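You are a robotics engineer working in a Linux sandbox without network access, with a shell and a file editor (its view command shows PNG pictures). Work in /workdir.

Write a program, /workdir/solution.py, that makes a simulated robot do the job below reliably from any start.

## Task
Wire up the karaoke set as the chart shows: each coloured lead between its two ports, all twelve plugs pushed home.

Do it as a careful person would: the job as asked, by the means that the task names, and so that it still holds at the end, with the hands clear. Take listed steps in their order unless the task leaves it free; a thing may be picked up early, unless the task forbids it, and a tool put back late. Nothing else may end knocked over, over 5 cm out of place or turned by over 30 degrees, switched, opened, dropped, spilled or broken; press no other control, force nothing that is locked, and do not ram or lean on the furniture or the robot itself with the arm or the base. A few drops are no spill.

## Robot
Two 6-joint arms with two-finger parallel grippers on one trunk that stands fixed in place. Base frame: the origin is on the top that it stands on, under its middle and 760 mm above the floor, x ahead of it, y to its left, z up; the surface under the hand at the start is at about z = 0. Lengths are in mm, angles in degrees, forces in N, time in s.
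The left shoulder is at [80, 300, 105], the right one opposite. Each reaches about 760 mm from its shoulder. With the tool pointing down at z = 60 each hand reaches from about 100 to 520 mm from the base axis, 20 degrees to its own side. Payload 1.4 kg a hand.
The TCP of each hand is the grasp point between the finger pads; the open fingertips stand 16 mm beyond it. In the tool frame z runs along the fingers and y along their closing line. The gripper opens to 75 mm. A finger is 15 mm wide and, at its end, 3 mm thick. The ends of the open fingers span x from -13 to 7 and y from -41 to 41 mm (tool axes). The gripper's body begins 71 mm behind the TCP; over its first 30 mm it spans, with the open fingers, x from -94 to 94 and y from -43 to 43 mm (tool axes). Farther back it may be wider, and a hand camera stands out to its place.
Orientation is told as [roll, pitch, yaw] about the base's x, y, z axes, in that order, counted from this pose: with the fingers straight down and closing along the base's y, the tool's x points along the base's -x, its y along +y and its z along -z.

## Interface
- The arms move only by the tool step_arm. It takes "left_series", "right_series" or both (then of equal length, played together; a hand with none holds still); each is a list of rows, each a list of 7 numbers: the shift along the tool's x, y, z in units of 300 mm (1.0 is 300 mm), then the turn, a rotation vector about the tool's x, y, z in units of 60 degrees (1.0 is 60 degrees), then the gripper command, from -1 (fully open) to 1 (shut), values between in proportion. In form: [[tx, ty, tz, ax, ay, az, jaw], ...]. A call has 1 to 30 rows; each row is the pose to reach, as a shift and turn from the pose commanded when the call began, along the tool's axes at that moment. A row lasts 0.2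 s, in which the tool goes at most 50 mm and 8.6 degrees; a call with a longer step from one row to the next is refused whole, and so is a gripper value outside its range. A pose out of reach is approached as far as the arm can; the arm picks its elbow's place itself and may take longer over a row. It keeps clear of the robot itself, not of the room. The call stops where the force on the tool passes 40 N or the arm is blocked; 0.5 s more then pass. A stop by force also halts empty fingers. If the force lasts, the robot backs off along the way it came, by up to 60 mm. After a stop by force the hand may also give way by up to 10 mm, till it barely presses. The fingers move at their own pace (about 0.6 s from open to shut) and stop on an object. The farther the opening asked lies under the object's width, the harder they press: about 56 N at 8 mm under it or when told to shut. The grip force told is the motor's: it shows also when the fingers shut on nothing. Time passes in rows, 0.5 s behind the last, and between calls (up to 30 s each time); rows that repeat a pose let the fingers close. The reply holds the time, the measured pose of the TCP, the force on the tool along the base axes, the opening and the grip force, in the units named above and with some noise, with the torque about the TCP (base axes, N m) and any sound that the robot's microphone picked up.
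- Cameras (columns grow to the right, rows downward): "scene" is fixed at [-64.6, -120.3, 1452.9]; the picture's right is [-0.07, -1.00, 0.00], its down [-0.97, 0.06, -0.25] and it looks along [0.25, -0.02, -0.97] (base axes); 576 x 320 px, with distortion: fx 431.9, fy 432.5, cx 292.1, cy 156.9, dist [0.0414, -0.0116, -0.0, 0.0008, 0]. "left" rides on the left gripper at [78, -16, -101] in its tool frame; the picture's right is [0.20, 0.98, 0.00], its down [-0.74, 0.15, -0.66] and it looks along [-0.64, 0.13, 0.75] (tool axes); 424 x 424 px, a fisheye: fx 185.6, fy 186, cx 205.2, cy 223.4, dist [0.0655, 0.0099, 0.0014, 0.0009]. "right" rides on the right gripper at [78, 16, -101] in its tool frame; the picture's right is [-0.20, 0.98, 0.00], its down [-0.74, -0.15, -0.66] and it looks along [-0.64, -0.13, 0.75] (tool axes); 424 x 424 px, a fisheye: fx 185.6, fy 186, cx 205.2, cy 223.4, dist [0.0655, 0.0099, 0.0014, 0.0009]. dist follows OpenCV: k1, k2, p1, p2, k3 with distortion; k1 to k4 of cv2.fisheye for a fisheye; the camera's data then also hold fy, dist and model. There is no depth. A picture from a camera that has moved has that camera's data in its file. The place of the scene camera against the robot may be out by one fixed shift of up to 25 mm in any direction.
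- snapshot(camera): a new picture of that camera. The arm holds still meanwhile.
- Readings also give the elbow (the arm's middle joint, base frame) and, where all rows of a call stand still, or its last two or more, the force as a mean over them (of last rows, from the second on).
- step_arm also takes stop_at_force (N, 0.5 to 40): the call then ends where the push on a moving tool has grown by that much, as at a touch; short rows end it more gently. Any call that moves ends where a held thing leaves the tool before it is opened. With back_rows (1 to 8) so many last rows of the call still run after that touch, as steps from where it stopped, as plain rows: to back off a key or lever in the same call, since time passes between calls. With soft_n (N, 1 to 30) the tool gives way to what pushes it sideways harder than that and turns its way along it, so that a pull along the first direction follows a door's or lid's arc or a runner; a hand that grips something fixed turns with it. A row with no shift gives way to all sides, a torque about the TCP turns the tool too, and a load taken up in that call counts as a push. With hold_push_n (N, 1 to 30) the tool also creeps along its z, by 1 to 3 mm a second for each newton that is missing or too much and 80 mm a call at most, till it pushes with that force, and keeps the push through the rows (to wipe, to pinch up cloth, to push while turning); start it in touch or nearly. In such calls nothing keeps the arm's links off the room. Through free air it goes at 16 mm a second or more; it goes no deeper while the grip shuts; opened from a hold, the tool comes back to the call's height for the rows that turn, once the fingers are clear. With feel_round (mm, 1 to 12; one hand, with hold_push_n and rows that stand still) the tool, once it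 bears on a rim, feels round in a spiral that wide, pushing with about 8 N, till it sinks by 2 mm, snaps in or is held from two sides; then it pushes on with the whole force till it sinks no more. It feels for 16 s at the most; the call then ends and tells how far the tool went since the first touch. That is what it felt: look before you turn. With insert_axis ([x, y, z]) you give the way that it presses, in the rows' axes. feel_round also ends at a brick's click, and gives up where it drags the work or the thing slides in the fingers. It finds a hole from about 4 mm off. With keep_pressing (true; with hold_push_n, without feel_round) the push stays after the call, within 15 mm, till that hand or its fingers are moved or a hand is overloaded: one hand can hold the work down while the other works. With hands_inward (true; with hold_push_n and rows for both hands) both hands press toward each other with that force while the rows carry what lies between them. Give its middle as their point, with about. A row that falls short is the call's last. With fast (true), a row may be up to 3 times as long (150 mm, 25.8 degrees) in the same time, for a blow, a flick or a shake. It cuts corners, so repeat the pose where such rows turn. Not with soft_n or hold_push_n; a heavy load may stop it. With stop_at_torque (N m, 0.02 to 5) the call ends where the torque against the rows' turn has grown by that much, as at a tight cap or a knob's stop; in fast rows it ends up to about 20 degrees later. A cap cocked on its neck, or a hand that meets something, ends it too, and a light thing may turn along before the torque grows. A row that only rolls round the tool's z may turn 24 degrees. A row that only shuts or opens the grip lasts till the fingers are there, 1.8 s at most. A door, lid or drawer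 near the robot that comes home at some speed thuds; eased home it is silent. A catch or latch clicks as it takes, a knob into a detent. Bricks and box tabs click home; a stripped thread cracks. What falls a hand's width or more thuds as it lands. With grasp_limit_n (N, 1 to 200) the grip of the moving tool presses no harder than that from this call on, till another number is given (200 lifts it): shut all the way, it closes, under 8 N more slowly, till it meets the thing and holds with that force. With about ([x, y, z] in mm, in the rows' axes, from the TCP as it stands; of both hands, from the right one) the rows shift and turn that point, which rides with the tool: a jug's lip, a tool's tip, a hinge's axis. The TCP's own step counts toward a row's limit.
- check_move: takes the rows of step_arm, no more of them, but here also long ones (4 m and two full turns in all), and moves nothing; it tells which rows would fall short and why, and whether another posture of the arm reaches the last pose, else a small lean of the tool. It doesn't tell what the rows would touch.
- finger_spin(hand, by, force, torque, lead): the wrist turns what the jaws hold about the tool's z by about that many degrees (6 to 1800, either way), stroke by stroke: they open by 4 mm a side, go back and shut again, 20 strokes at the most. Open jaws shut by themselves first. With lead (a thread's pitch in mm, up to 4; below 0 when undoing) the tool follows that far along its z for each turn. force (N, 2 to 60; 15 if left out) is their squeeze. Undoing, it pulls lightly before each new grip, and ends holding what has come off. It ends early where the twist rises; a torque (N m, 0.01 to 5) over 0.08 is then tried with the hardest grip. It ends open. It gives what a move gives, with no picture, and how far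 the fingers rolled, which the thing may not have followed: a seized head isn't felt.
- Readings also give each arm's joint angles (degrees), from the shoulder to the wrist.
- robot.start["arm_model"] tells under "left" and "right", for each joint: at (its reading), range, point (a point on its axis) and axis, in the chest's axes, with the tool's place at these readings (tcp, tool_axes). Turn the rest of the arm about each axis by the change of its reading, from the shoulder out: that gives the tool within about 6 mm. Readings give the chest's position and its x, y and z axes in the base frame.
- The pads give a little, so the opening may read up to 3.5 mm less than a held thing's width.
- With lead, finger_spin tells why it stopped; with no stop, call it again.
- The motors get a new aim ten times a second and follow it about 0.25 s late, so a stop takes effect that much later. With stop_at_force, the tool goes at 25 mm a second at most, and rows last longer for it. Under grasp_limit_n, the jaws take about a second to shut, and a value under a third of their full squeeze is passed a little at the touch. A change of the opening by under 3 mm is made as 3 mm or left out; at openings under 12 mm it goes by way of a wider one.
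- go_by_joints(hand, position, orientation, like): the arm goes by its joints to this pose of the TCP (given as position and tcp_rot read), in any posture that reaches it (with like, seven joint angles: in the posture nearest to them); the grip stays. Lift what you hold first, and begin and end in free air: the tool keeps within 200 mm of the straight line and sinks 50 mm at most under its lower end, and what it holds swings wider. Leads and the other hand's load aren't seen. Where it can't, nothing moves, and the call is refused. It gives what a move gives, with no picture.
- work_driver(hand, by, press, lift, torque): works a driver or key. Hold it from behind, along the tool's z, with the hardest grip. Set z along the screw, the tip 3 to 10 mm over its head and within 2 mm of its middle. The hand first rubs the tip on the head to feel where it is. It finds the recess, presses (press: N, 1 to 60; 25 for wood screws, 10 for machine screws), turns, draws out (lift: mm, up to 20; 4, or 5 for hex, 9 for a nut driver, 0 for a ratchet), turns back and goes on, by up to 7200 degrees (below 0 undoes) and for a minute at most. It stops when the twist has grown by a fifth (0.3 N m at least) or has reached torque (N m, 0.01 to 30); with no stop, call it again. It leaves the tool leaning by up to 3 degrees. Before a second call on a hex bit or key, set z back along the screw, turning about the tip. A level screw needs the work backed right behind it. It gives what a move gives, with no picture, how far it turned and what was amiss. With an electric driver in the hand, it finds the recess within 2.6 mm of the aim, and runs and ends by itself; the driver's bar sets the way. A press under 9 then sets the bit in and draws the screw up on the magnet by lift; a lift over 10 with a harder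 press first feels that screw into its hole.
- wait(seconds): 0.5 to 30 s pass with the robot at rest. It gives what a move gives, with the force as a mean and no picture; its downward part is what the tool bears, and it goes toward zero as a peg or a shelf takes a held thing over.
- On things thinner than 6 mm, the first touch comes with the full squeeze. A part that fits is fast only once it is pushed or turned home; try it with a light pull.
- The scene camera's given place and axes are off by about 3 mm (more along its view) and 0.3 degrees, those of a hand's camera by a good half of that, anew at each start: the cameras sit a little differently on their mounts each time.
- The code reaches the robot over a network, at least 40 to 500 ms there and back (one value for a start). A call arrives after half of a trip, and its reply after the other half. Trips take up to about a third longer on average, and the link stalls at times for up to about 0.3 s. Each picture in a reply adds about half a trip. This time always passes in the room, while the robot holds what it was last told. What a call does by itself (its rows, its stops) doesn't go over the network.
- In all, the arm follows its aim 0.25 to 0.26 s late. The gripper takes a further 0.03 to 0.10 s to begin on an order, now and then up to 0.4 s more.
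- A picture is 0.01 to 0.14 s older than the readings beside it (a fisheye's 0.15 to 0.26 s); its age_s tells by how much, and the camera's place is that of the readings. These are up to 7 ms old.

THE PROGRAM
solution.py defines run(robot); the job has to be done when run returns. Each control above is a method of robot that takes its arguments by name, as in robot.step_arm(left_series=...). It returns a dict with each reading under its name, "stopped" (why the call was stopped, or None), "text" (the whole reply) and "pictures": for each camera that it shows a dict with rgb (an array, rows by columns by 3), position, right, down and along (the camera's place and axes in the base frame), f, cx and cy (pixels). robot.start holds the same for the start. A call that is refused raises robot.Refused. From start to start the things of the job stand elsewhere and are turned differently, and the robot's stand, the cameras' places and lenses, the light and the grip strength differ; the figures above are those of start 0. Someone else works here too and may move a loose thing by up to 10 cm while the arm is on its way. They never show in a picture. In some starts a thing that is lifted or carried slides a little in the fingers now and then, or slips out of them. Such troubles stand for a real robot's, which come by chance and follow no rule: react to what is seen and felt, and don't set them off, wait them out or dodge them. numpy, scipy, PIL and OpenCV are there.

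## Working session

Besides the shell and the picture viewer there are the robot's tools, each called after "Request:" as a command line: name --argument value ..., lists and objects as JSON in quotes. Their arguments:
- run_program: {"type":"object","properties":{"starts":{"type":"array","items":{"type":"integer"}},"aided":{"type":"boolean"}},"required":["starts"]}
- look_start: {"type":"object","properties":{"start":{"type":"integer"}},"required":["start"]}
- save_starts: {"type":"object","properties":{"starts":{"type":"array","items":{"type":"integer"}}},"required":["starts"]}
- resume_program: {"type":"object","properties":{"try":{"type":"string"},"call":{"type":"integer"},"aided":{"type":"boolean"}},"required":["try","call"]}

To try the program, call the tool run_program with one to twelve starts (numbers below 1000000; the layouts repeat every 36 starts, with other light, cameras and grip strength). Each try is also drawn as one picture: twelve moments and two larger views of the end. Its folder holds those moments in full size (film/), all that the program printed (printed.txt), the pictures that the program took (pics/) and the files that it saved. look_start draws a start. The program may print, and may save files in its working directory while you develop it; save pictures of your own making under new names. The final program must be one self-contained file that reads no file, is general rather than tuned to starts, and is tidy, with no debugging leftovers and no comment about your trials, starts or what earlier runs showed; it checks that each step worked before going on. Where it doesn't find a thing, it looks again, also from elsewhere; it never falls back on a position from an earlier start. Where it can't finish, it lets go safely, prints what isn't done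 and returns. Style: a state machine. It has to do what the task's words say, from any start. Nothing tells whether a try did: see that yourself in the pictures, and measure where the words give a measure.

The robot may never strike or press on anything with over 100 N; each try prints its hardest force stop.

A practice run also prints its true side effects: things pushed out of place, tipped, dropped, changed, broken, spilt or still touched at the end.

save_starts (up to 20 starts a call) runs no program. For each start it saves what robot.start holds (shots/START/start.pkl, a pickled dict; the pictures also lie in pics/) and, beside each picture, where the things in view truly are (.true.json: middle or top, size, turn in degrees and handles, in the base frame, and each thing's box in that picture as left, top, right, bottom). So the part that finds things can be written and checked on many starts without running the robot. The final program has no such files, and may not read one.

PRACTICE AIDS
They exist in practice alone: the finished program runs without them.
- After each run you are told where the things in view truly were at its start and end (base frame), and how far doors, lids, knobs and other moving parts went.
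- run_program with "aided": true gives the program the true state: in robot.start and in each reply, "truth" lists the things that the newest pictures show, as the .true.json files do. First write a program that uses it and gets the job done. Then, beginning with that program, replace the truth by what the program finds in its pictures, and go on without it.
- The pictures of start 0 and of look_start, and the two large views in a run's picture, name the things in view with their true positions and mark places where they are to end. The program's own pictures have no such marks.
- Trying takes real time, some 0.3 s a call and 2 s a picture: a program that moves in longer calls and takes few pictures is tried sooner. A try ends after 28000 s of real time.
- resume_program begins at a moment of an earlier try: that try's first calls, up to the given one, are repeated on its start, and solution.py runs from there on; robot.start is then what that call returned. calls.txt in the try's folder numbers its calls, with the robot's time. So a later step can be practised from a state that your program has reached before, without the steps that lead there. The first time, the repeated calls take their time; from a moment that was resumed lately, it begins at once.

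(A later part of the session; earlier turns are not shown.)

```bash
cd /workdir && ls && cat build.sh && for f in src/*.py; do echo "=== $f"; cat $f; done
```

```text
ba.py
ba18.pkl
build.sh
cam.py
col.py
data.py
devlog.py
dv.py
e1.py
e10.py
e11.py
e12.py
e13.py
e14.py
e15.py
e16.py
e17.py
e18.py
e19.py
e2.py
e20.py
e21.py
e22.py
e3.py
e4.py
e5.py
e6.py
e7.py
e8.py
e9.py
fg.py
fg2.py
fitfont.py
gm.py
gp.py
h1.py
h2.py
k2.py
k3.py
kin.py
m18.py
mk.sh
mm.py
mont.py
open_left.npy
open_right.npy
ortho.py
ov.py
p1.py
pics
r1.py
runs
sharp.py
shots
sol.py
solution.py
src
st.py
start0
t1.py
t2.py
tex.pkl
tex.py
up.py
v
vis0.py
xarm.py
xd2.py
xdo.py
xlib.py
zz.py
#!/bin/bash
# build.sh [extra files...] : sol.py = the modules; solution.py = sol.py + extras
cd /workdir; cat src/*.py > sol.py; cat sol.py "$@" > solution.py
=== src/00_head.py
"""Wires up the karaoke set."""
import copy
import math
from itertools import product

import cv2
import numpy as np
from scipy.spatial.transform import Rotation

=== src/10_geometry.py
# ---------------------------------------------------------------- geometry

UP = np.array([0.0, 0.0, 1.0])
TOOL_DOWN = np.diag([-1.0, 1.0, -1.0])


def unit(vector):
    return vector / np.linalg.norm(vector, axis=-1, keepdims=True)


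def turn(degrees):
    """The rotation matrix of a rotation vector."""
    return Rotation.from_rotvec(np.array(degrees, float), degrees=True).as_matrix()


def turn_of(matrix):
    """The rotation vector of a rotation matrix."""
    return Rotation.from_matrix(matrix).as_rotvec(degrees=True)


def tool_axes(tilt, yaw):
    """Axes of a tool that faces along yaw, its fingers swung forward by tilt."""
    return turn([0, 0, yaw]) @ turn([0, -tilt, 0]) @ TOOL_DOWN


def heading(yaw):
    return np.array([math.cos(math.radians(yaw)), math.sin(math.radians(yaw)), 0.0])


def yaw_of(vector):
    return math.degrees(math.atan2(vector[1], vector[0]))


def between(corners, count=5):
    """The corners of a convex body together with points on all lines between them."""
    corners = np.array(corners, float)
    share = np.linspace(0, 1, count)[:, None, None, None]
    return (corners[:, None] * share + corners[None] * (1 - share)).reshape(-1, 3)


def disc(radius):
    return cv2.getStructuringElement(cv2.MORPH_ELLIPSE, (2 * radius + 1, 2 * radius + 1))


def peak_offset(before, top, after):
    """Where a parabola through three samples peaks, counted from the middle one."""
    return (before - after) / min(2 * (before - 2 * top + after), -1e-9)


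def robust_fit(misfit, prior, start):
    """Minimises |misfit(x)|^2 + |prior(x)|^2, discounting outliers among the misfits.

    Returns x, its covariance and the misfits that remain."""
    x = np.array(start, float)
    steps = 1e-3 * np.eye(len(x))
    for scale in (12, 6, 3, 2, 2, 2):
        def stacked(at):
            return np.concatenate([misfit(at), prior(at)])

        rest, values = misfit(x), stacked(x)
        weight = np.ones(len(values))
        weight[:len(rest)] = 1 / (1 + (rest / scale) ** 2)
        slope = np.array([stacked(x + step) - values for step in steps]).T / 1e-3
        covariance = np.linalg.inv(slope.T @ (weight[:, None] * slope))
        x -= covariance @ slope.T @ (weight * values)
    return x, covariance, misfit(x)


=== src/20_view.py
# ---------------------------------------------------------------- pictures

TABLE_TONE = np.array([140.0, 143.0, 128.0])
HUES = {"red": 3, "orange": 24, "yellow": 46, "green": 127, "blue": 220, "purple": 275}
COLOURS = list(HUES)
FINGER_PARTS = [
    [(5, 0, 17.5), (5, 3, 17.5), (-7, 0, 16), (-7, 3, 16), (4, 0, -7), (4, 9, -7), (-24, 0, -7), (-24, 4, -7)],
    [(4, 0, -7), (4, 9, -7), (-24, 0, -7), (-24, 4, -7), (5, 3, -52), (5, 25, -52), (-45, 0, -34),
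     (-45, 8, -34), (5, 26, -68), (-60, 0, -45)],
]


class View:
    """A hand camera's picture, placed where the arm's readings say that it was taken."""

    def __init__(self, picture, position, axes, opening):
        self.tool_position, self.tool_axes = position, axes
        self.eye = np.array(picture["position"], float)
        left, _, right = np.linalg.svd(np.array([picture[name] for name in ("right", "down", "along")], float).T)
        self.axes = left @ right
        self.focal = np.array([picture["f"], picture["fy"]])
        self.centre = np.array([picture["cx"], picture["cy"]])
        self.lens = np.poly1d([*picture["dist"][::-1], 1.0])
        rgb = np.asarray(picture["rgb"], np.float32)
        pixels = np.dstack(np.meshgrid(np.arange(rgb.shape[1]), np.arange(rgb.shape[0])))
        self.hidden = self._gripper_mask(pixels, opening)
        self.rgb = self._balanced(rgb, pixels)
        self.grey = self.rgb.mean(axis=2)
        self.colour = self._colour_labels()

    def project(self, points):
        seen = (np.asarray(points, float) - self.eye) @ self.axes
        aside = np.hypot(seen[..., 0], seen[..., 1]) + 1e-9
        angle = np.arctan2(aside, seen[..., 2])
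        return seen[..., :2] * (angle * self.lens(angle ** 2) / aside)[..., None] * self.focal + self.centre

    def ray(self, pixels):
        flat = (np.asarray(pixels, float) - self.centre) / self.focal
        radius = np.hypot(flat[..., 0], flat[..., 1]) + 1e-9
        angles = np.linspace(0, 1.8, 2000)
        angle = np.interp(radius, angles * self.lens(angles ** 2), angles)
        seen = np.concatenate([flat * (np.sin(angle) / radius)[..., None], np.cos(angle)[..., None]], axis=-1)
        return seen @ self.axes.T

    @staticmethod
    def sample(image, pixels):
        smooth = image.dtype == np.float32
        return cv2.remap(image, pixels.astype(np.float32), None, cv2.INTER_CUBIC if smooth else cv2.INTER_NEAREST,
                         borderMode=cv2.BORDER_REPLICATE)

    def cover(self, mask, corners):
        """Paints the outline of a convex body into mask."""
        outline = cv2.convexHull(np.int32(np.round(self.project(between(corners)) * 8)))
        cv2.fillConvexPoly(mask, outline, 1, cv2.LINE_8, 3)

    def _gripper_mask(self, pixels, opening):
        """Marks the pixels that show the hand itself or lie outside the lens's circle."""
        mask = np.uint8(np.linalg.norm(pixels - self.centre, axis=2) > 1.21 * self.focal[0])
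        mask[[0, -1]] = mask[:, [0, -1]] = 1
        half = max(38, opening / 2 + 20)
        parts = [(np.array(part) + [0, opening / 2, 0]) * [1, side, 1] for part in FINGER_PARTS for side in (1, -1)]
        parts.append(list(product((2, -94), (half, -half), (-65, -85))))
        parts.append(list(product((-14, -74), (32, -32), (-80, -220))))
        for part in parts:
            self.cover(mask, self.tool_position + np.array(part) @ self.tool_axes.T)
        return cv2.dilate(mask, disc(2))

    def _balanced(self, rgb, pixels):
        """Takes out the camera's brightness and colour cast, going by the table top."""
        thinned = np.s_[::4, ::4]
        table = (self.ray(pixels[thinned])[..., 2] < -0.6) & (self.hidden[thinned] == 0)
        tones = rgb[thinned][table]
        tones = tones[tones.sum(axis=1) > 0.6 * np.percentile(tones.sum(axis=1), 70)]
        return rgb * np.float32(TABLE_TONE / np.maximum(np.median(tones, axis=0), 1))

    def _colour_labels(self):
        """Per pixel, 1 + the index of the lead colour that it shows, or 0."""
        hue, saturation, value = cv2.split(cv2.cvtColor(cv2.GaussianBlur(self.rgb, (0, 0), 0.6), cv2.COLOR_RGB2HSV))
        off = np.abs((hue[..., None] - np.float32(list(HUES.values())) + 180) % 360 - 180)
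        nearest = off.argmin(axis=2)
        needed = np.where(nearest <= COLOURS.index("yellow"), 0.5, 0.36)
        vivid = (saturation > needed) & (saturation * value > 18) & (off.min(axis=2) < 30)
        return np.uint8(np.where(vivid, nearest + 1, 0))


=== src/30_faces.py
# ---------------------------------------------------------------- the boxes

# Capitals as pen strokes, 69 high: the width of each and its lines as x, y, x, y, ...
GLYPHS = {
    " ": (28, []),
    "1": (56, [[11, 52, 30, 65, 30, 5], [12, 5, 47, 5]]),
    "2": (56, [[10, 54, 18, 64, 37, 64, 44, 55, 42, 43, 10, 12, 10, 5, 46, 5]]),
    "A": (72, [[9, 0, 33, 69, 39, 69, 63, 0], [20, 23, 52, 23]]),
    "B": (72, [[46, 36, 61, 28, 61, 13, 48, 6, 14, 6, 14, 63, 46, 63, 57, 57, 57, 44, 46, 36, 14, 36]]),
    "C": (72, [[60, 52, 51, 62, 30, 64, 15, 54, 11, 35, 15, 15, 30, 5, 51, 6, 62, 18]]),
    "E": (67, [[58, 6, 14, 6, 14, 63, 56, 63], [14, 35, 53, 35]]),
    "F": (61, [[14, 0, 14, 63, 52, 63], [14, 32, 51, 32]]),
    "G": (78, [[62, 53, 53, 63, 30, 64, 15, 54, 11, 35, 15, 15, 30, 5, 52, 5, 66, 13, 66, 31, 45, 31]]),
    "H": (72, [[14, 0, 14, 69], [58, 0, 58, 69], [14, 35, 58, 35]]),
    "I": (28, [[14, 0, 14, 69]]),
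    "L": (61, [[14, 69, 14, 6, 53, 6]]),
    "M": (83, [[13, 0, 13, 69, 19, 69, 42, 2, 64, 69, 70, 69, 70, 0]]),
    "N": (72, [[13, 0, 13, 69, 17, 69, 55, 0, 59, 0, 59, 69]]),
    "O": (78, [[48, 64, 30, 64, 15, 54, 11, 35, 15, 15, 30, 5, 48, 5, 63, 15, 67, 35, 63, 54, 48, 64]]),
    "R": (72, [[14, 0, 14, 63, 48, 63, 60, 56, 60, 40, 48, 32, 14, 32], [42, 32, 62, 0]]),
    "S": (67, [[54, 54, 46, 64, 22, 64, 13, 55, 15, 43, 52, 28, 56, 16, 46, 5, 20, 5, 10, 16]]),
    "T": (61, [[7, 63, 54, 63], [30, 63, 30, 0]]),
    "U": (72, [[13, 69, 13, 20, 22, 6, 48, 6, 58, 20, 58, 69]]),
    "X": (67, [[9, 0, 57, 69], [58, 0, 10, 69]]),
}
PORT_HEIGHT = 30.0
ART_SCALE = 2
ART_MARGIN = 20


def lettering(text):
    """The text in white on black, capitals 69 pixels high, the first row at the foot."""
    image = np.zeros((70, sum(GLYPHS[letter][0] for letter in text)), np.uint8)
    left = 0
    for letter in text:
        width, strokes = GLYPHS[letter]
        cv2.polylines(image, [np.int32(stroke).reshape(-1, 2) + [left, 0] for stroke in strokes], False, 255, 13)
        left += width
    return np.float32(image) / 255


class Panel:
    """What the front of a box looks like, in mm: a to the right and b up from the middle of its row of ports."""

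    def __init__(self, half_width, foot, top, depth, ports, words, tones, cone=None):
        self.half_width, self.foot, self.top, self.depth = half_width, foot, top, depth
        self.ports, self.tones = {label: a for label, (a, _) in ports.items()}, tones
        self.corner = np.array([-round(half_width), round(foot)]) - ART_MARGIN
        size = (np.array([round(half_width), round(top)]) + ART_MARGIN - self.corner) * ART_SCALE + 1
        self.grid = np.dstack(np.meshgrid(*map(np.arange, size))) / ART_SCALE + self.corner
        self.art = np.ones(size[::-1], np.float32)
        self.patches, self.edges = [], []
        for a, bore in ports.values():
            self._paint_disc((a, 0), 9, tones["socket"])
            self._paint_disc((a, 0), bore + 1.4, tones["ring"])
            self._paint_disc((a, 0), bore, tones["socket"] * 0.7)
            self.patches.append(((a, 0), (11, 11)))
        for word in words:
            self._paint_word(*word)
        for a in np.linspace(12 - half_width, half_width - 12, round(half_width / 10)):
            self.edges += [((a, foot), (0, -1)), ((a, top), (0, 1))]
        for b in np.linspace(foot + 12, top - 12, round((top - foot) / 20)):
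            self.edges += [((-half_width, b), (-1, 0)), ((half_width, b), (1, 0))]
        if cone:
            b, radius = cone
            self._paint_disc((0, b), radius, tones["cone"])
            for angle in np.radians(np.arange(0, 360, 30)):
                self.patches.append(((radius * math.cos(angle), b + radius * math.sin(angle)), (7, 7)))

    def _paint_disc(self, centre, radius, tone):
        inside = (radius - np.linalg.norm(self.grid - centre, axis=2)) * ART_SCALE + 0.5
        self.art += np.float32(np.clip(inside, 0, 1) * (tone - self.art))

    def _paint_word(self, text, a, b, height):
        image, scale = np.pad(lettering(text), 20), 69 / height
        place = (self.grid - (a, b)) * scale + (np.array(image.shape[::-1]) - 1) / 2
        ink = cv2.remap(cv2.GaussianBlur(image, (0, 0), 0.2 * scale), np.float32(place), None, cv2.INTER_LINEAR)
        self.art += ink * (self.tones["ink"] - self.art)
        width = (image.shape[1] - 40) / scale
        count = math.ceil(width / 24)
        for piece in range(count):
            self.patches.append(((a + width * ((piece + 0.5) / count - 0.5), b), (width / count / 2 + 2, height / 2 + 2)))

    def window(self, centre, half):
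        """The slice of the art round a place."""
        low, high = (np.round((np.array(centre) + side * np.array(half) - self.corner) * ART_SCALE).astype(int)
                     for side in (-1, 1))
        return np.s_[low[1]:high[1] + 1, low[0]:high[0] + 1]


LARGE_BORE, SMALL_BORE = 3.3, 1.8
LIGHT_PANEL = {"ink": 0.2, "socket": 0.15, "ring": 0.55}
GREY_PANEL = {"ink": 2.7, "socket": 0.45, "ring": 1.15}
DARK_PANEL = {"ink": 3.5, "socket": 0.7, "ring": 1.6, "cone": 0.6}


def source_panel(title, labels, bore):
    words = [(title, -0.25, 32.2, 10.55), (labels[0], -30.25, 17, 9), (labels[1], 29.75, 17, 9)]
    return Panel(74.3, -24.5, 44.4, 130, {labels[0]: (-30, bore), labels[1]: (30, bore)}, words, GREY_PANEL)


def speaker_panel(title):
    words = [(title, -0.25, 131.7, 10.6), ("IN", -0.25, 17, 8.8)]
    return Panel(54.2, -24.6, 144.6, 120, {"IN": (0, LARGE_BORE)}, words, DARK_PANEL, cone=(75, 44.5))


def mixer_panel():
    ports = {"OUT L": (-100, LARGE_BORE), "MIC 1": (-60, LARGE_BORE), "MIC 2": (-20, LARGE_BORE),
             "MUSIC L": (20, SMALL_BORE), "MUSIC R": (60, SMALL_BORE), "OUT R": (100, LARGE_BORE)}
    heights = {"OUT": 8.0, "MIC": 8.55, "MUSIC": 5.8}
    words = [(label, a - 0.25, 16.8, heights[label.split()[0]]) for label, (a, _) in ports.items()]
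    return Panel(123.5, -23.5, 63.5, 110, ports, words + [("ECHO MIXER", -0.25, 51.7, 10.5)], LIGHT_PANEL)


PANELS = {"MIXER": mixer_panel(), "LEFT": speaker_panel("LEFT"), "RIGHT": speaker_panel("RIGHT"),
          "MICS": source_panel("MICS", "AB", LARGE_BORE), "MUSIC": source_panel("MUSIC", "LR", SMALL_BORE)}


class Box:
    """Where a box's front is, as one arm sees it.

    The pose is the middle of the row of ports and three angles: roll, pitch and the yaw of the way in."""

    def __init__(self, name, pose):
        self.name, self.panel = name, PANELS[name]
        self.pose = np.array(pose, float)
        self.covariance = np.diag([20.0, 20, 20, 3, 3, 8]) ** 2
        self.seen_from = None
        self.score = 0.0

    @staticmethod
    def frame(pose):
        """The front's origin and its axes to the right, up and inward."""
        inward, left, up = Rotation.from_euler("xyz", pose[3:], degrees=True).as_matrix().T
        return pose[:3], -left, up, inward

    @property
    def inward(self):
        return self.frame(self.pose)[3]

    def place(self, ab):
        origin, right, up, _ = self.frame(self.pose)
        ab = np.asarray(ab, float)
        return origin + ab[..., :1] * right + ab[..., 1:] * up

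    def port(self, label):
        return self.place([self.panel.ports[label], 0])

    def corners(self):
        panel = self.panel
        front = self.place(list(product((-panel.half_width, panel.half_width), (panel.foot, panel.top))))
        return np.vstack([front, front + panel.depth * self.inward])

    def track(self, view, reach, others=()):
        """Corrects the pose by a new picture, looking up to reach mm off. Tells whether the front was seen."""
        trial = copy.copy(self)
        level = np.array([0, 0, PORT_HEIGHT, 0, 0, 0])
        if self.seen_from is None:
            expected = np.where([1, 1, 0, 0, 0, 1], self.pose, level)
            covariance = np.diag([30.0, 30, 10, 3, 3, 10]) ** 2
        else:
            moved = np.linalg.norm(view.eye - self.seen_from)
            expected = self.pose
            covariance = self.covariance + np.diag([0.7 + 0.04 * moved] * 3 + [0.3 + 0.012 * moved] * 3) ** 2
        stiffness = np.linalg.cholesky(np.linalg.inv(covariance)).T
        blind = view.hidden | cv2.dilate(np.uint8(view.colour > 0), disc(2))
        for other in others:
            corners = other.corners()
            depth = (corners - self.pose[:3]) @ self.inward
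            if depth.min() < -5:
                view.cover(blind, corners - np.maximum(depth, 0)[:, None] * self.inward)
        for radius in [r for r in (16, 8) if r < 2 * reach] + [4, 2.5]:
            marks, score = trial._marks(view, blind, radius)
            if score < 0.6 or len(marks) < 4:
                return False
            places, rays, weights = map(np.array, zip(*marks))

            def misfit(pose):
                origin, right, up, inward = self.frame(pose)
                hits = view.eye - origin + rays * ((origin - view.eye) @ inward / (rays @ inward))[:, None]
                return np.sum((hits @ np.array([right, up]).T - places) * weights, axis=1)

            trial.pose, trial.covariance, rest = robust_fit(misfit, lambda pose: stiffness @ (pose - expected), trial.pose)
        if np.mean(np.abs(rest) < 3) < 0.6:
            return False
        self.pose, self.covariance, self.seen_from, self.score = trial.pose, trial.covariance, view.eye, score
        return True

    def _marks(self, view, blind, radius):
        """Finds print and edges near where they are expected.

        Each mark is a place on the panel, the ray that shows it and the direction and weight in which it counts."""
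        panel = self.panel
        pixels = view.project(self.place(panel.grid))
        image, clear = view.sample(view.grey, pixels), view.sample(blind, pixels) == 0
        found, score = [], 0.0
        for centre, half in panel.patches:
            match = self._match_patch(image, clear, centre, half, radius, self._grain(view, centre))
            if match:
                likeness, shift, directions = match
                found += [(centre, shift, direction) for direction in directions]
                score += likeness ** 2 * len(directions) / 2
        if radius <= 8:
            for centre, outward in panel.edges:
                shift = self._match_edge(view, image, clear, centre, np.array(outward), radius)
                if shift is not None:
                    found.append((centre, shift, 0.6 * np.array(outward)))
        return [(centre, unit(self.place(centre + shift) - view.eye),
                 direction / math.hypot(0.12, 0.15 * self._grain(view, centre)))
                for centre, shift, direction in found], score

    def _grain(self, view, place):
        """How many mm of the panel one pixel covers."""
        sight = self.place(place) - view.eye
        return np.linalg.norm(sight) / view.focal[0] / math.sqrt(max(unit(sight) @ self.inward, 0.01))

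    def _match_patch(self, image, clear, centre, half, radius, grain):
        panel = self.panel
        window, margin = panel.window(centre, half), round(radius * ART_SCALE)
        around = tuple(slice(part.start - margin, part.stop + margin) for part in window)
        if grain > 3.2 or clear[window].mean() < 0.25:
            return None
        art = cv2.GaussianBlur(panel.art[around], (0, 0), 0.7 * grain * ART_SCALE)
        middle = np.s_[margin:-margin, margin:-margin]
        if radius > 4:
            scores = cv2.matchTemplate(image[around], art[middle], cv2.TM_CCOEFF_NORMED)
        else:
            scores = cv2.matchTemplate(art, image[window], cv2.TM_CCOEFF_NORMED, mask=np.uint8(clear[window]))[::-1, ::-1]
        scores = np.where(np.abs(scores) <= 1, scores, 0)
        steps = np.arange(-margin, margin + 1) / margin
        row, column = np.unravel_index(np.argmax(scores - 0.05 * np.add.outer(steps ** 2, steps ** 2)), scores.shape)
        if not (0 < row < 2 * margin and 0 < column < 2 * margin) or scores[row, column] < 0.7:
            return None
        near = scores[row - 1:row + 2, column - 1:column + 2]
        slope = np.array([near[1, 2] - near[1, 0], near[2, 1] - near[0, 1]]) / 2
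        twist = (near[0, 0] + near[2, 2] - near[0, 2] - near[2, 0]) / 4
        bend = -np.array([[near[1, 0] + near[1, 2] - 2 * near[1, 1], twist], [twist, near[0, 1] + near[2, 1] - 2 * near[1, 1]]])
        sharpness, axes = np.linalg.eigh(bend)
        firm = [(value, axis) for value, axis in zip(sharpness, axes.T) if value > max(0.15 * sharpness[1], 1e-4)]
        fine = sum(axis * np.clip(slope @ axis / value, -1, 1) for value, axis in firm)
        trust = math.sqrt(clear[window].mean()) * min(1.0, 0.35 / math.sqrt(1.001 - near[1, 1] ** 2))
        return near[1, 1], (np.array([column, row]) - margin + fine) / ART_SCALE, [trust * axis for _, axis in firm]

    def _match_edge(self, view, image, clear, centre, outward, radius):
        _, right, up, inward = self.frame(self.pose)
        sight, grain = view.eye - self.place(centre), self._grain(view, centre)
        wall = self.panel.depth * (sight @ (outward[0] * right + outward[1] * up)) / (self.panel.depth - sight @ inward)
        window = self.panel.window(centre, np.where(outward == 0, 7, radius + 1.5))
        if grain > 3.2 or not clear[window].all() or 0 < wall < radius + 3:
            return None
        profile = image[window].mean(axis=abs(outward[1]))[::outward.sum()]
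        step = np.gradient(cv2.GaussianBlur(profile[None], (0, 0), 1.0)[0]) * ART_SCALE * grain
        step = -step if self.panel.tones["ink"] < 1 else np.abs(step)
        best = 2 + int(np.argmax(step[2:-2]))
        rivals = step[np.abs(np.arange(len(step)) - best) > 2.5 * grain * ART_SCALE]
        if best in (2, len(step) - 3) or step[best] < 5 or rivals.max(initial=0) > 0.6 * step[best]:
            return None
        return self.panel.grid[window].mean(axis=(0, 1)) - centre + outward * (
            best + peak_offset(*step[best - 1:best + 2]) - (len(step) - 1) / 2) / ART_SCALE


=== src/50_arm.py
# ---------------------------------------------------------------- the arms

DRIVEN_JOINTS = [0, 1, 3, 4, 5, 6]
JOINT_STIFFNESS = np.array([80.0, 80, 80, 10, 10, 10])  # N m per radian
DEAD_BAND = np.array([0.15, 0.33, -0.32, 0.55, 0.27, 0.2])  # degrees that friction lets each joint trail
WIGGLE = [4 * DEAD_BAND * (-1) ** row * (1 - row / 12) for row in range(12)] + [0 * DEAD_BAND] * 3
FULL_OPENING = 75.0
MOST_ROWS = 30


class Trouble(Exception):
    """A step did not work out."""


class Chain:
    """An arm's kinematics in the base frame."""

    def __init__(self, model, chest_position, chest_axes):
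        def pick(name):
            return np.array(model[name], float)[DRIVEN_JOINTS]

        chest_axes = np.array(chest_axes, float)
        self.rest, self.limits = pick("at"), pick("range")
        self.pivots, self.hinges = pick("point") @ chest_axes + chest_position, unit(pick("axis") @ chest_axes)
        self.position = np.array(model["tcp"]) @ chest_axes + chest_position
        self.axes = Rotation.from_matrix((np.array(model["tool_axes"]) @ chest_axes).T).as_matrix()

    def forward(self, joints):
        """The tool's position and axes, and the Jacobian in metres and radians."""
        rotation, shift, hinges, pivots = np.eye(3), np.zeros(3), [], []
        for hinge, pivot, angle in zip(self.hinges, self.pivots, np.radians(joints - self.rest)):
            hinges.append(rotation @ hinge)
            pivots.append(rotation @ pivot + shift)
            rotation = rotation @ cv2.Rodrigues(hinge * angle)[0]
            shift = pivots[-1] - rotation @ pivot
        position = rotation @ self.position + shift
        return position, rotation @ self.axes, np.hstack([np.cross(hinges, position - pivots) / 1000, hinges]).T

    def solve(self, position, axes, joints):
        """The joint angles for a pose that lie nearest to the given ones, or None."""
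        for _ in range(30):
            reached, turned, jacobian = self.forward(joints)
            miss = np.concatenate([(position - reached) / 1000, np.radians(turn_of(axes @ turned.T))])
            if np.linalg.norm(miss) < 1e-5:
                return joints
            step = np.degrees(np.linalg.lstsq(jacobian, miss, rcond=1e-4)[0])
            joints = joints + step * min(1.0, 25 / np.abs(step).max())
        return None

    def give(self, joints, force, point):
        """How far the aim has to lie beyond the joints for the tool to exert a force at a point."""
        position, _, jacobian = self.forward(joints)
        return np.degrees(jacobian.T @ np.concatenate([force, np.cross(point - position, force) / 1000]) / JOINT_STIFFNESS)


class Arm:
    """One arm. Its joints are soft, so it keeps apart where it is and where it has been told to be (its aim)."""

    def __init__(self, robot, side):
        self.robot, self.side, self.jaw = robot, side, -1.0
        self.chain = Chain(robot.start["arm_model"][side], robot.start["chest position"], robot.start["chest axes"])
        self._read(robot.start)
        self.aim, self.sag = self.joints, np.zeros(6)

    def _read(self, reply):
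        side = self.side
        self.position = np.array(reply[side + "_position"], float)
        self.axes = Rotation.from_euler("xyz", reply[side + "_tcp_rot"], degrees=True).as_matrix() @ TOOL_DOWN
        self.opening = reply[side + "_width"]
        self.force = np.array(reply.get(side + "_mean force", reply[side + "_wrist_force"]), float)
        self.heard = str(reply.get("heard", ""))
        self.joints = self.chain.solve(self.position, self.axes, np.array(reply[side + "_joint angles"])[DRIVEN_JOINTS])

    def _rows(self, poses):
        position, axes, _ = self.chain.forward(self.aim)
        return [[*map(float, (there - position) @ axes / 300), *map(float, turn_of(axes.T @ turned) / 60), self.jaw]
                for there, turned in poses]

    def follow(self, aims, **options):
        """Plays joint aims, one a row."""
        for first in range(0, len(aims), MOST_ROWS):
            part = aims[first:first + MOST_ROWS]
            rows = self._rows([self.chain.forward(aim)[:2] for aim in part])
            reply = self.robot.step_arm(**{self.side + "_series": rows}, **options)
            self._read(reply)
            self.aim = part[-1]
            if reply["stopped"] or "out of reach" in reply["text"]:
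                self.aim, self.sag = self.joints, np.zeros(6)
                raise Trouble(f"the {self.side} arm was stopped: {reply['stopped'] or 'out of reach'}")

    def _line(self, start, end, pace):
        """Joint aims along a straight line of the tool, pace mm apart."""
        (here, axes, _), (there, turned, _) = self.chain.forward(start), self.chain.forward(end)
        swing = turn_of(turned @ axes.T)
        count = max(1, math.ceil(np.linalg.norm(there - here) / pace), math.ceil(np.linalg.norm(swing) / 7))
        aims = [start]
        for share in np.arange(1, count + 1) / count:
            aims.append(self._solve(here + share * (there - here), turn(share * swing) @ axes, aims[-1]))
        return aims[1:]

    def _solve(self, position, axes, near):
        joints = self.chain.solve(position, axes, near)
        if joints is None:
            raise Trouble(f"the {self.side} arm cannot reach {np.round(position)}")
        return joints

    def move(self, *poses, pace=35, exact=False):
        """Goes through poses in free air. To end exactly, a dying wiggle frees the joints from their friction."""
        aims, joints = [self.aim], self.joints
        for position, axes in poses:
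            joints = self._solve(position, axes, joints)
            aims += self._line(aims[-1], joints + self.sag, pace)
        self.follow(aims[1:] + [aims[-1] + wiggle for wiggle in (WIGGLE if exact else WIGGLE[-2:])])
        if exact:
            self.sag = self.aim - self.joints

    def press(self, position, axes, force, point, wiggle=1.0):
        """Makes for a nearby pose and, once there, exerts a force at a point."""
        joints = self._solve(position, axes, self.joints)
        aim = joints + self.sag + self.chain.give(joints, force, point)
        self.follow(self._line(self.aim, aim, 8) + [aim + wiggle * offset for offset in WIGGLE])

    def relax(self):
        self.press(self.position, self.axes, np.zeros(3), self.position, wiggle=0.5)

    def grip(self, opening):
        self.jaw = float(np.clip(1 - 2 * opening / FULL_OPENING, -1, 1))
        self.follow([self.aim])

    def look(self):
        return View(self.robot.snapshot(camera=self.side)["pictures"][self.side], self.position, self.axes, self.opening)
```

```bash
cd /workdir && for f in devlog.py xd2.py dv.py m18.py e22.py; do echo "=== $f"; cat $f; done
```

```text
=== devlog.py
import pickle
np.set_printoptions(precision=1,suppress=True,linewidth=200)
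class Logged:
    def __init__(s,robot,model=None):
        s.r=robot; s.start=dict(robot.start); s.Refused=robot.Refused; s.log=[('start',{},robot.start)]; s.truth=robot.start.get('truth')
        if 'arm_model' not in s.start: s.start['arm_model']=model
    def __getattr__(s,n):
        def f(**k):
            o=getattr(s.r,n)(**k); s.log.append((n,k,o))
            if o.get('truth') is not None and n=='snapshot': s.truth=o['truth']
            return o
        return f
    def save(s): pickle.dump(s.log,open('log.pkl','wb'))
=== xd2.py
def tplug(r,arm,name,near=None):
    v=arm.look(); c=[t for t in r.truth if t['name']==name+' plug']
    t=min(c,key=lambda t:np.linalg.norm(np.array(t['centre'])-(arm.position if near is None else near)))
    return v,np.array(t['centre']),heading(t['yaw']+90)*np.sin(np.radians(t['tilt']))-UP*np.cos(np.radians(t['tilt'])),t['size'][2]
def xpick(r,arm,name,at,yaw,tilt,D=33):
    R=tool_axes(tilt,yaw); L=56 if name in('red','purple') else 72; d=heading(yaw)
    g=np.array([*at,20.])+d*(L/2-(L-42)-D); arm.grip(30)
    arm.move((g+70*UP,R)); arm.move((g+12*UP,R),exact=True)
    for k in range(8):
        arm.move((arm.position*[0,0,1]+(g*[1,1,0])-3*(k+1)*UP*(k>2)-3*UP,R))
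        if arm.force[2]>4: break
    print('down',arm.position,arm.force)
    arm.grip(0); arm.move((arm.position+50*UP,R),exact=True); print('held',arm.opening)
def xinsert(r,arm,name,box,lab,tilt,down=0,fmax=20,dF=1.,off=(0,0,0)):
    pin=14 if name in ("red","purple") else 30
    # tip in the tool frame from the true plug axis; TCP sits 33 behind the body's front
    n=box.inward; R=tool_axes(tilt,yaw_of(n)); tip=R.T@(n*(32+pin)+(-11.0 if pin<20 else -10.0)*UP)
    arm.move((box.port(lab)-25*n-R@tip+10*UP,R),exact=True); box.track(arm.look(),16); box.track(arm.look(),6)
    n=unit(box.inward*[1,1,0]); R=tool_axes(tilt,yaw_of(n)); s=np.cross(UP,n)
    return xpush(r,arm,box,lab,tip+np.array(off),R,pin,down,fmax,dF)
def xpush(r,arm,box,lab,tip,R,pin,down=0,fmax=20,dF=1.,servo=(8,4,3)):
    n=unit(box.inward*[1,1,0]); s=np.cross(UP,n)
    def see(tag):
        box.covariance=box.covariance+np.diag([9,2,2,0,0,.3]); ok=box.track(arm.look(),8); e=box.port(lab)-arm.position-arm.axes@tip
        print(tag,'gap %.1f side %.1f up %.1f'%(e@n,e@s,e[2]),'box',box.pose[:3]-b0,'%.1f'%box.pose[5],'f',arm.force,'rot',turn_of(arm.axes@R.T),arm.heard,'' if ok else 'LOST'); return e@n
    b0=box.pose[:3].copy()
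    for g in servo:
        arm.move((box.port(lab)-g*n-R@tip,R),exact=True); gap=see('servo')
    F=1.; t0=arm.position+arm.axes@tip; b0=box.pose[:3].copy()
    for k in range(40):
        t=arm.position+arm.axes@tip
        base=box.port(lab)-n*gap if gap>-2 else t
        arm.press(base+2*n-R@tip,R,F*n-UP*down*(gap<-3)*min(1,F/6),t)
        g=see('F%.1f'%F); t1=arm.position+arm.axes@tip
        if 'snap' in arm.heard or F>fmax or (t1-t0)@n>pin+22: break
        if (t1-t)@n<1.5: F+=dF
        gap=g
    arm.relax(); arm.relax(); see('relaxed')
def xleave(arm):
    arm.grip(30); p=arm.position; arm.move((p-arm.axes[:,2]*35,arm.axes),(p-arm.axes[:,2]*35+[-30,0,50],arm.axes))
class Ins:
    def __init__(s,arm,box,lab,tip,R):
        s.arm,s.box,s.lab,s.tip,s.R=arm,box,lab,tip,R; s.n=unit(box.inward*[1,1,0]); s.s=np.cross(UP,s.n); s.b0=box.pose[:3].copy()
    def t(s): return s.arm.position+s.arm.axes@s.tip
    def see(s,tag):
        arm,box=s.arm,s.box
        box.covariance=box.covariance+np.diag([25,4,4,0,0,.5]); ok=box.track(arm.look(),16); e=box.port(s.lab)-s.t()
        print(tag,'gap %.1f side %.1f up %.1f'%(e@s.n,e@s.s,e[2]),'box',box.pose[:3]-s.b0,'%.1f'%box.pose[5],'f',arm.force,'rot',turn_of(arm.axes@s.R.T),arm.heard,'' if ok else 'LOST'); s.gap=e@s.n; return s.gap
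    def enter(s,gaps=(8,4,3,-3,-7)):
        for g in gaps:
            if g<0: s.arm.press(s.box.port(s.lab)-g*s.n-s.R@s.tip,s.R,np.zeros(3),s.t())
            else: s.arm.move((s.box.port(s.lab)-g*s.n-s.R@s.tip,s.R),exact=True)
            s.see('to %d'%g)
    def push(s,F,R=None,wiggle=1.,tag=''):
        R=s.R if R is None else R; t=s.t()
        s.arm.press(t-R@s.tip,R,F*s.n,t,wiggle); return s.see('F%.1f'%F+tag)
def enter2(s):
    arm=s.arm; P=lambda g,a=0,b=0: s.box.port(s.lab)-g*s.n+a*s.s+b*UP-s.R@s.tip
    for g in (8,4,3,1.5):
        arm.move((P(g),s.R),exact=True); s.see('to %d'%g)
    arm.press(P(0),s.R,0.*s.n,s.t()); s.see('touch')
    for k,(a,b) in enumerate([(0,0),(0,0),(0,0),(1.2,0),(0,1.2),(-1.2,0),(0,-1.2),(2,1),(0,2.4),(-2,1),(-2,-1),(0,-2.4),(2,-1)]):
        arm.press(P(s.gap,a,b),s.R,min(1+k,3.5)*s.n,s.t()); g=s.see('search %.1f %.1f'%(a,b))
        if g<-4.5: return True
    raise Trouble('no hole')
Ins.enter=enter2
def jab(s,F0,F1,hold=1,back=None):
    arm=s.arm; t=s.t(); q=arm._solve(t-s.R@s.tip,s.R,arm.joints); A=lambda F: q+arm.sag+arm.chain.give(q,F*s.n,t)
    arm.follow([A(F0)]*3+[A(F1)]*hold+[A(F0 if back is None else back)]*4,fast=True)
    return s.see('jab %.0f %.0f'%(F0,F1))
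def regrip(s,down=10,fwd=0):
    arm=s.arm; arm.relax(); t=s.t(); arm.grip(24); arm.move((arm.position-down*UP+fwd*s.n,s.R),exact=True); arm.grip(0); s.tip=arm.axes.T@(t-arm.position); arm.relax(); s.see('regrip w%.1f'%arm.opening)
def push2(s,F,N,back=4):
    t=s.t(); s.arm.press(t-s.R@s.tip,s.R,F*s.n-N*UP,t-back*s.n); return s.see('F%.1f N%.1f'%(F,N))
def fork(s,L,gap=6):
    """rear: rear face of the body; contact: tool pose at which the front edge touches it"""
    arm=s.arm; arm.relax(); s.rear=s.t()-L*s.n; s.d0=(s.box.port(s.lab)-s.rear)@s.n; arm.grip(24)
    s.hit=lambda d: s.box.port(s.lab)-(s.d0+15-d)*s.n-3*UP
    arm.move((arm.position-15*s.n,s.R),(s.hit(-18),s.R),exact=True); s.box.track(arm.look(),6); arm.grip(gap); arm.look()
def feel(s,F=3):
    arm=s.arm; arm.move((s.hit(-3),s.R)); arm.press(s.hit(0),s.R,F*s.n,s.hit(0)+15*s.n+3*UP,wiggle=.5)
    s.box.covariance=s.box.covariance+np.diag([25,4,4,0,0,.5]); ok=s.box.track(arm.look(),16)
    print('   feel',arm.position-s.hit(0),'box',s.box.pose[:3]-s.b0,'%.1f'%s.box.pose[5],arm.force,arm.heard,ok,arm.opening)
def tap(s,run,over,hold=1):
    arm=s.arm; arm.move((s.hit(-run),s.R)); A=lambda d: arm._solve(s.hit(d),s.R,arm.joints)+arm.sag
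    arm.follow([A(over)]*hold+[A(-12)]*4,fast=True); h=arm.heard
    s.box.covariance=s.box.covariance+np.diag([25,4,4,0,0,.5]); ok=s.box.track(arm.look(),16)
    print('tap',run,over,'box',s.box.pose[:3]-s.b0,'%.1f'%s.box.pose[5],h,ok); return h
=== dv.py
import pickle, numpy as np, cv2, time
from sol import *
from xlib import rpy
np.set_printoptions(precision=2,suppress=True,linewidth=200)
def loadviews(run,first=None):
    L=pickle.load(open(f'runs/{run}/log.pkl','rb')); out=[]; last=None
    for k,(n,a,o) in enumerate(L):
        if 'left_position' in o: last=o
        for h,p in o.get('pictures',{}).items():
            if h=='scene': continue
            v=View(p,np.array(last[h+'_position']),rpy(*last[h+'_tcp_rot']),last[h+'_width'])
            v.h=h; v.call=k; v.read=last; v.truth=o.get('truth'); v.raw=p['rgb']; out.append(v)
    return out
def canvas(v,S=3): return cv2.resize(np.uint8(255*np.clip(v.rgb[...,::-1]/230,0,1)**.8),None,fx=S,fy=S,interpolation=cv2.INTER_CUBIC)
def poly(im,uv,S,col=(0,0,255),closed=False): cv2.polylines(im,[np.int32(((np.asarray(uv)+.5)*S-.5)*16)],closed,col,1,cv2.LINE_AA,4)
def drawbox(im,v,b,S,col=(0,0,255)):
    p=b.panel; t=np.linspace(0,1,12)[:,None]; c=np.array([(-p.half_width,p.foot),(p.half_width,p.foot),(p.half_width,p.top),(-p.half_width,p.top)])
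    poly(im,v.project(b.place(np.vstack([c[i]*(1-t)+c[(i+1)%4]*t for i in range(4)]))),S,col)
    t=np.linspace(0,6.283,24)
    for a in p.ports.values(): poly(im,v.project(b.place(np.c_[a+9*np.cos(t),9*np.sin(t)])),S,col)
B18={'LEFT':(438.4,182.8,-.6),'MICS':(423.4,28.6,0),'MIXER':(358.5,-201.3,-.3),'MUSIC':(455.1,-426,-.5),'RIGHT':(461.3,-582.1,-10.1)}
def box18(n): x,y,a=B18[n]; return Box(n,[x,y,30,0,0,a])
def plugs_true(T):
    return [(t['name'].split()[0],np.array(t['centre']),heading(t['yaw']+90)*np.sin(np.radians(t['tilt']))-UP*np.cos(np.radians(t['tilt'])),t['size']) for t in T or [] if 'plug' in t['name']]
=== m18.py
MODEL={'left': {'at': [0.51, 4.09, 0.0, 99.86, 76.52, 89.67, 0.41], 'range': [[-148.0, 173.0], [-88.0, 118.0], [0.0, 0.0], [2.0, 175.0], [-88.0, 88.0], [2.0, 178.0], [-118.0, 118.0]], 'point': [[60.0, 300.0, -40.9], [80.0, 299.8, 0.0], [80.0, 299.8, 0.0], [98.8, 299.6, 263.4], [351.1, 297.4, 262.5], [390.0, 297.1, 188.2], [350.2, 297.2, 153.2]], 'axis': [[0.0, 0.0, -1.0], [0.0089, 1.0, 0.0], [0.0, 0.0, 0.0], [0.0089, 1.0, 0.0], [0.0089, 1.0, 0.0], [0.9999, -0.0089, -0.0081], [0.0081, 0.0056, 1.0]], 'slides': [False, False, False, False, False, False, False], 'tcp': [305.1, 296.6, 22.6], 'tool_axes': [[-1.0, 0.0017, 0.0081], [0.0017, 1.0, -0.0056], [-0.0081, -0.0056, -1.0]]}, 'right': {'at': [0.42, 25.88, 0.0, 73.62, 81.85, 89.78, 0.35], 'range': [[-148.0, 173.0], [-88.0, 118.0], [0.0, 0.0], [2.0, 175.0], [-88.0, 88.0], [2.0, 178.0], [-118.0, 118.0]], 'point': [[60.0, -300.0, -40.9], [80.0, -299.8, 0.0], [80.0, -299.8, 0.0], [195.2, -299.0, 237.6], [446.8, -297.1, 256.3], [484.5, -296.9, 181.4], [444.2, -297.0, 147.0]], 'axis': [[0.0, 0.0, 1.0], [-0.0074, 1.0, 0.0], [0.0, 0.0, 0.0], [-0.0074, 1.0, 0.0], [-0.0074, 1.0, 0.0], [-0.9997, -0.0074, 0.0236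], [-0.0236, 0.0037, -0.9997]], 'slides': [False, False, False, False, False, False, False], 'tcp': [397.1, -296.6, 17.1], 'tool_axes': [[-0.9997, -0.0012, 0.0236], [-0.0012, 1.0, 0.0037], [-0.0236, 0.0037, -0.9997]]}}
=== e22.py
import re
def run(robot):
    r=Logged(robot,MODEL); arm=Arm(r,'right'); L=Arm(r,'left')
    L.move(([260,420,280],tool_axes(40,30))); arm.move(([330,-297,130],tool_axes(30,0)))
    ys=(200,100,0,-100,-150,-200,-230,-260,-300,-340,-370,-400,-450,-500,-600,-700)
    print('           ',' '.join('%4d'%y for y in ys))
    for tilt,z,yaw in [(45,20,0),(45,40,0),(45,90,0),(38,20,0),(38,40,0),(38,27,0),(30,20,0),(15,20,0),(0,20,0),(30,130,0),(45,20,30),(45,20,-30),(45,20,60),(0,20,60),(0,20,-60),(-15,20,0)]:
        out=[]
        for y in ys:
            xs=np.arange(400,100,-10); R=tool_axes(tilt,yaw)
            o=robot.check_move(right_series=arm._rows([(np.array([x,y,z]),R) for x in xs]))
            t=o.get('right hand would fall short')
            if t is None: out.append('  ok')
            else:
                m=re.match(r'rows? ([\d, and]+)',t); k=int(re.findall(r'\d+',t)[0])
                out.append('%4d'%(xs[k-1]+10) if k>1 else '   X')
                if (tilt,z,yaw,y) in((45,20,0,-300),(45,20,0,200),(45,20,0,-100),(0,20,0,-300)): print(t[:300])
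        print('%3d %3d %3d'%(tilt,z,yaw),' '.join(out))
```

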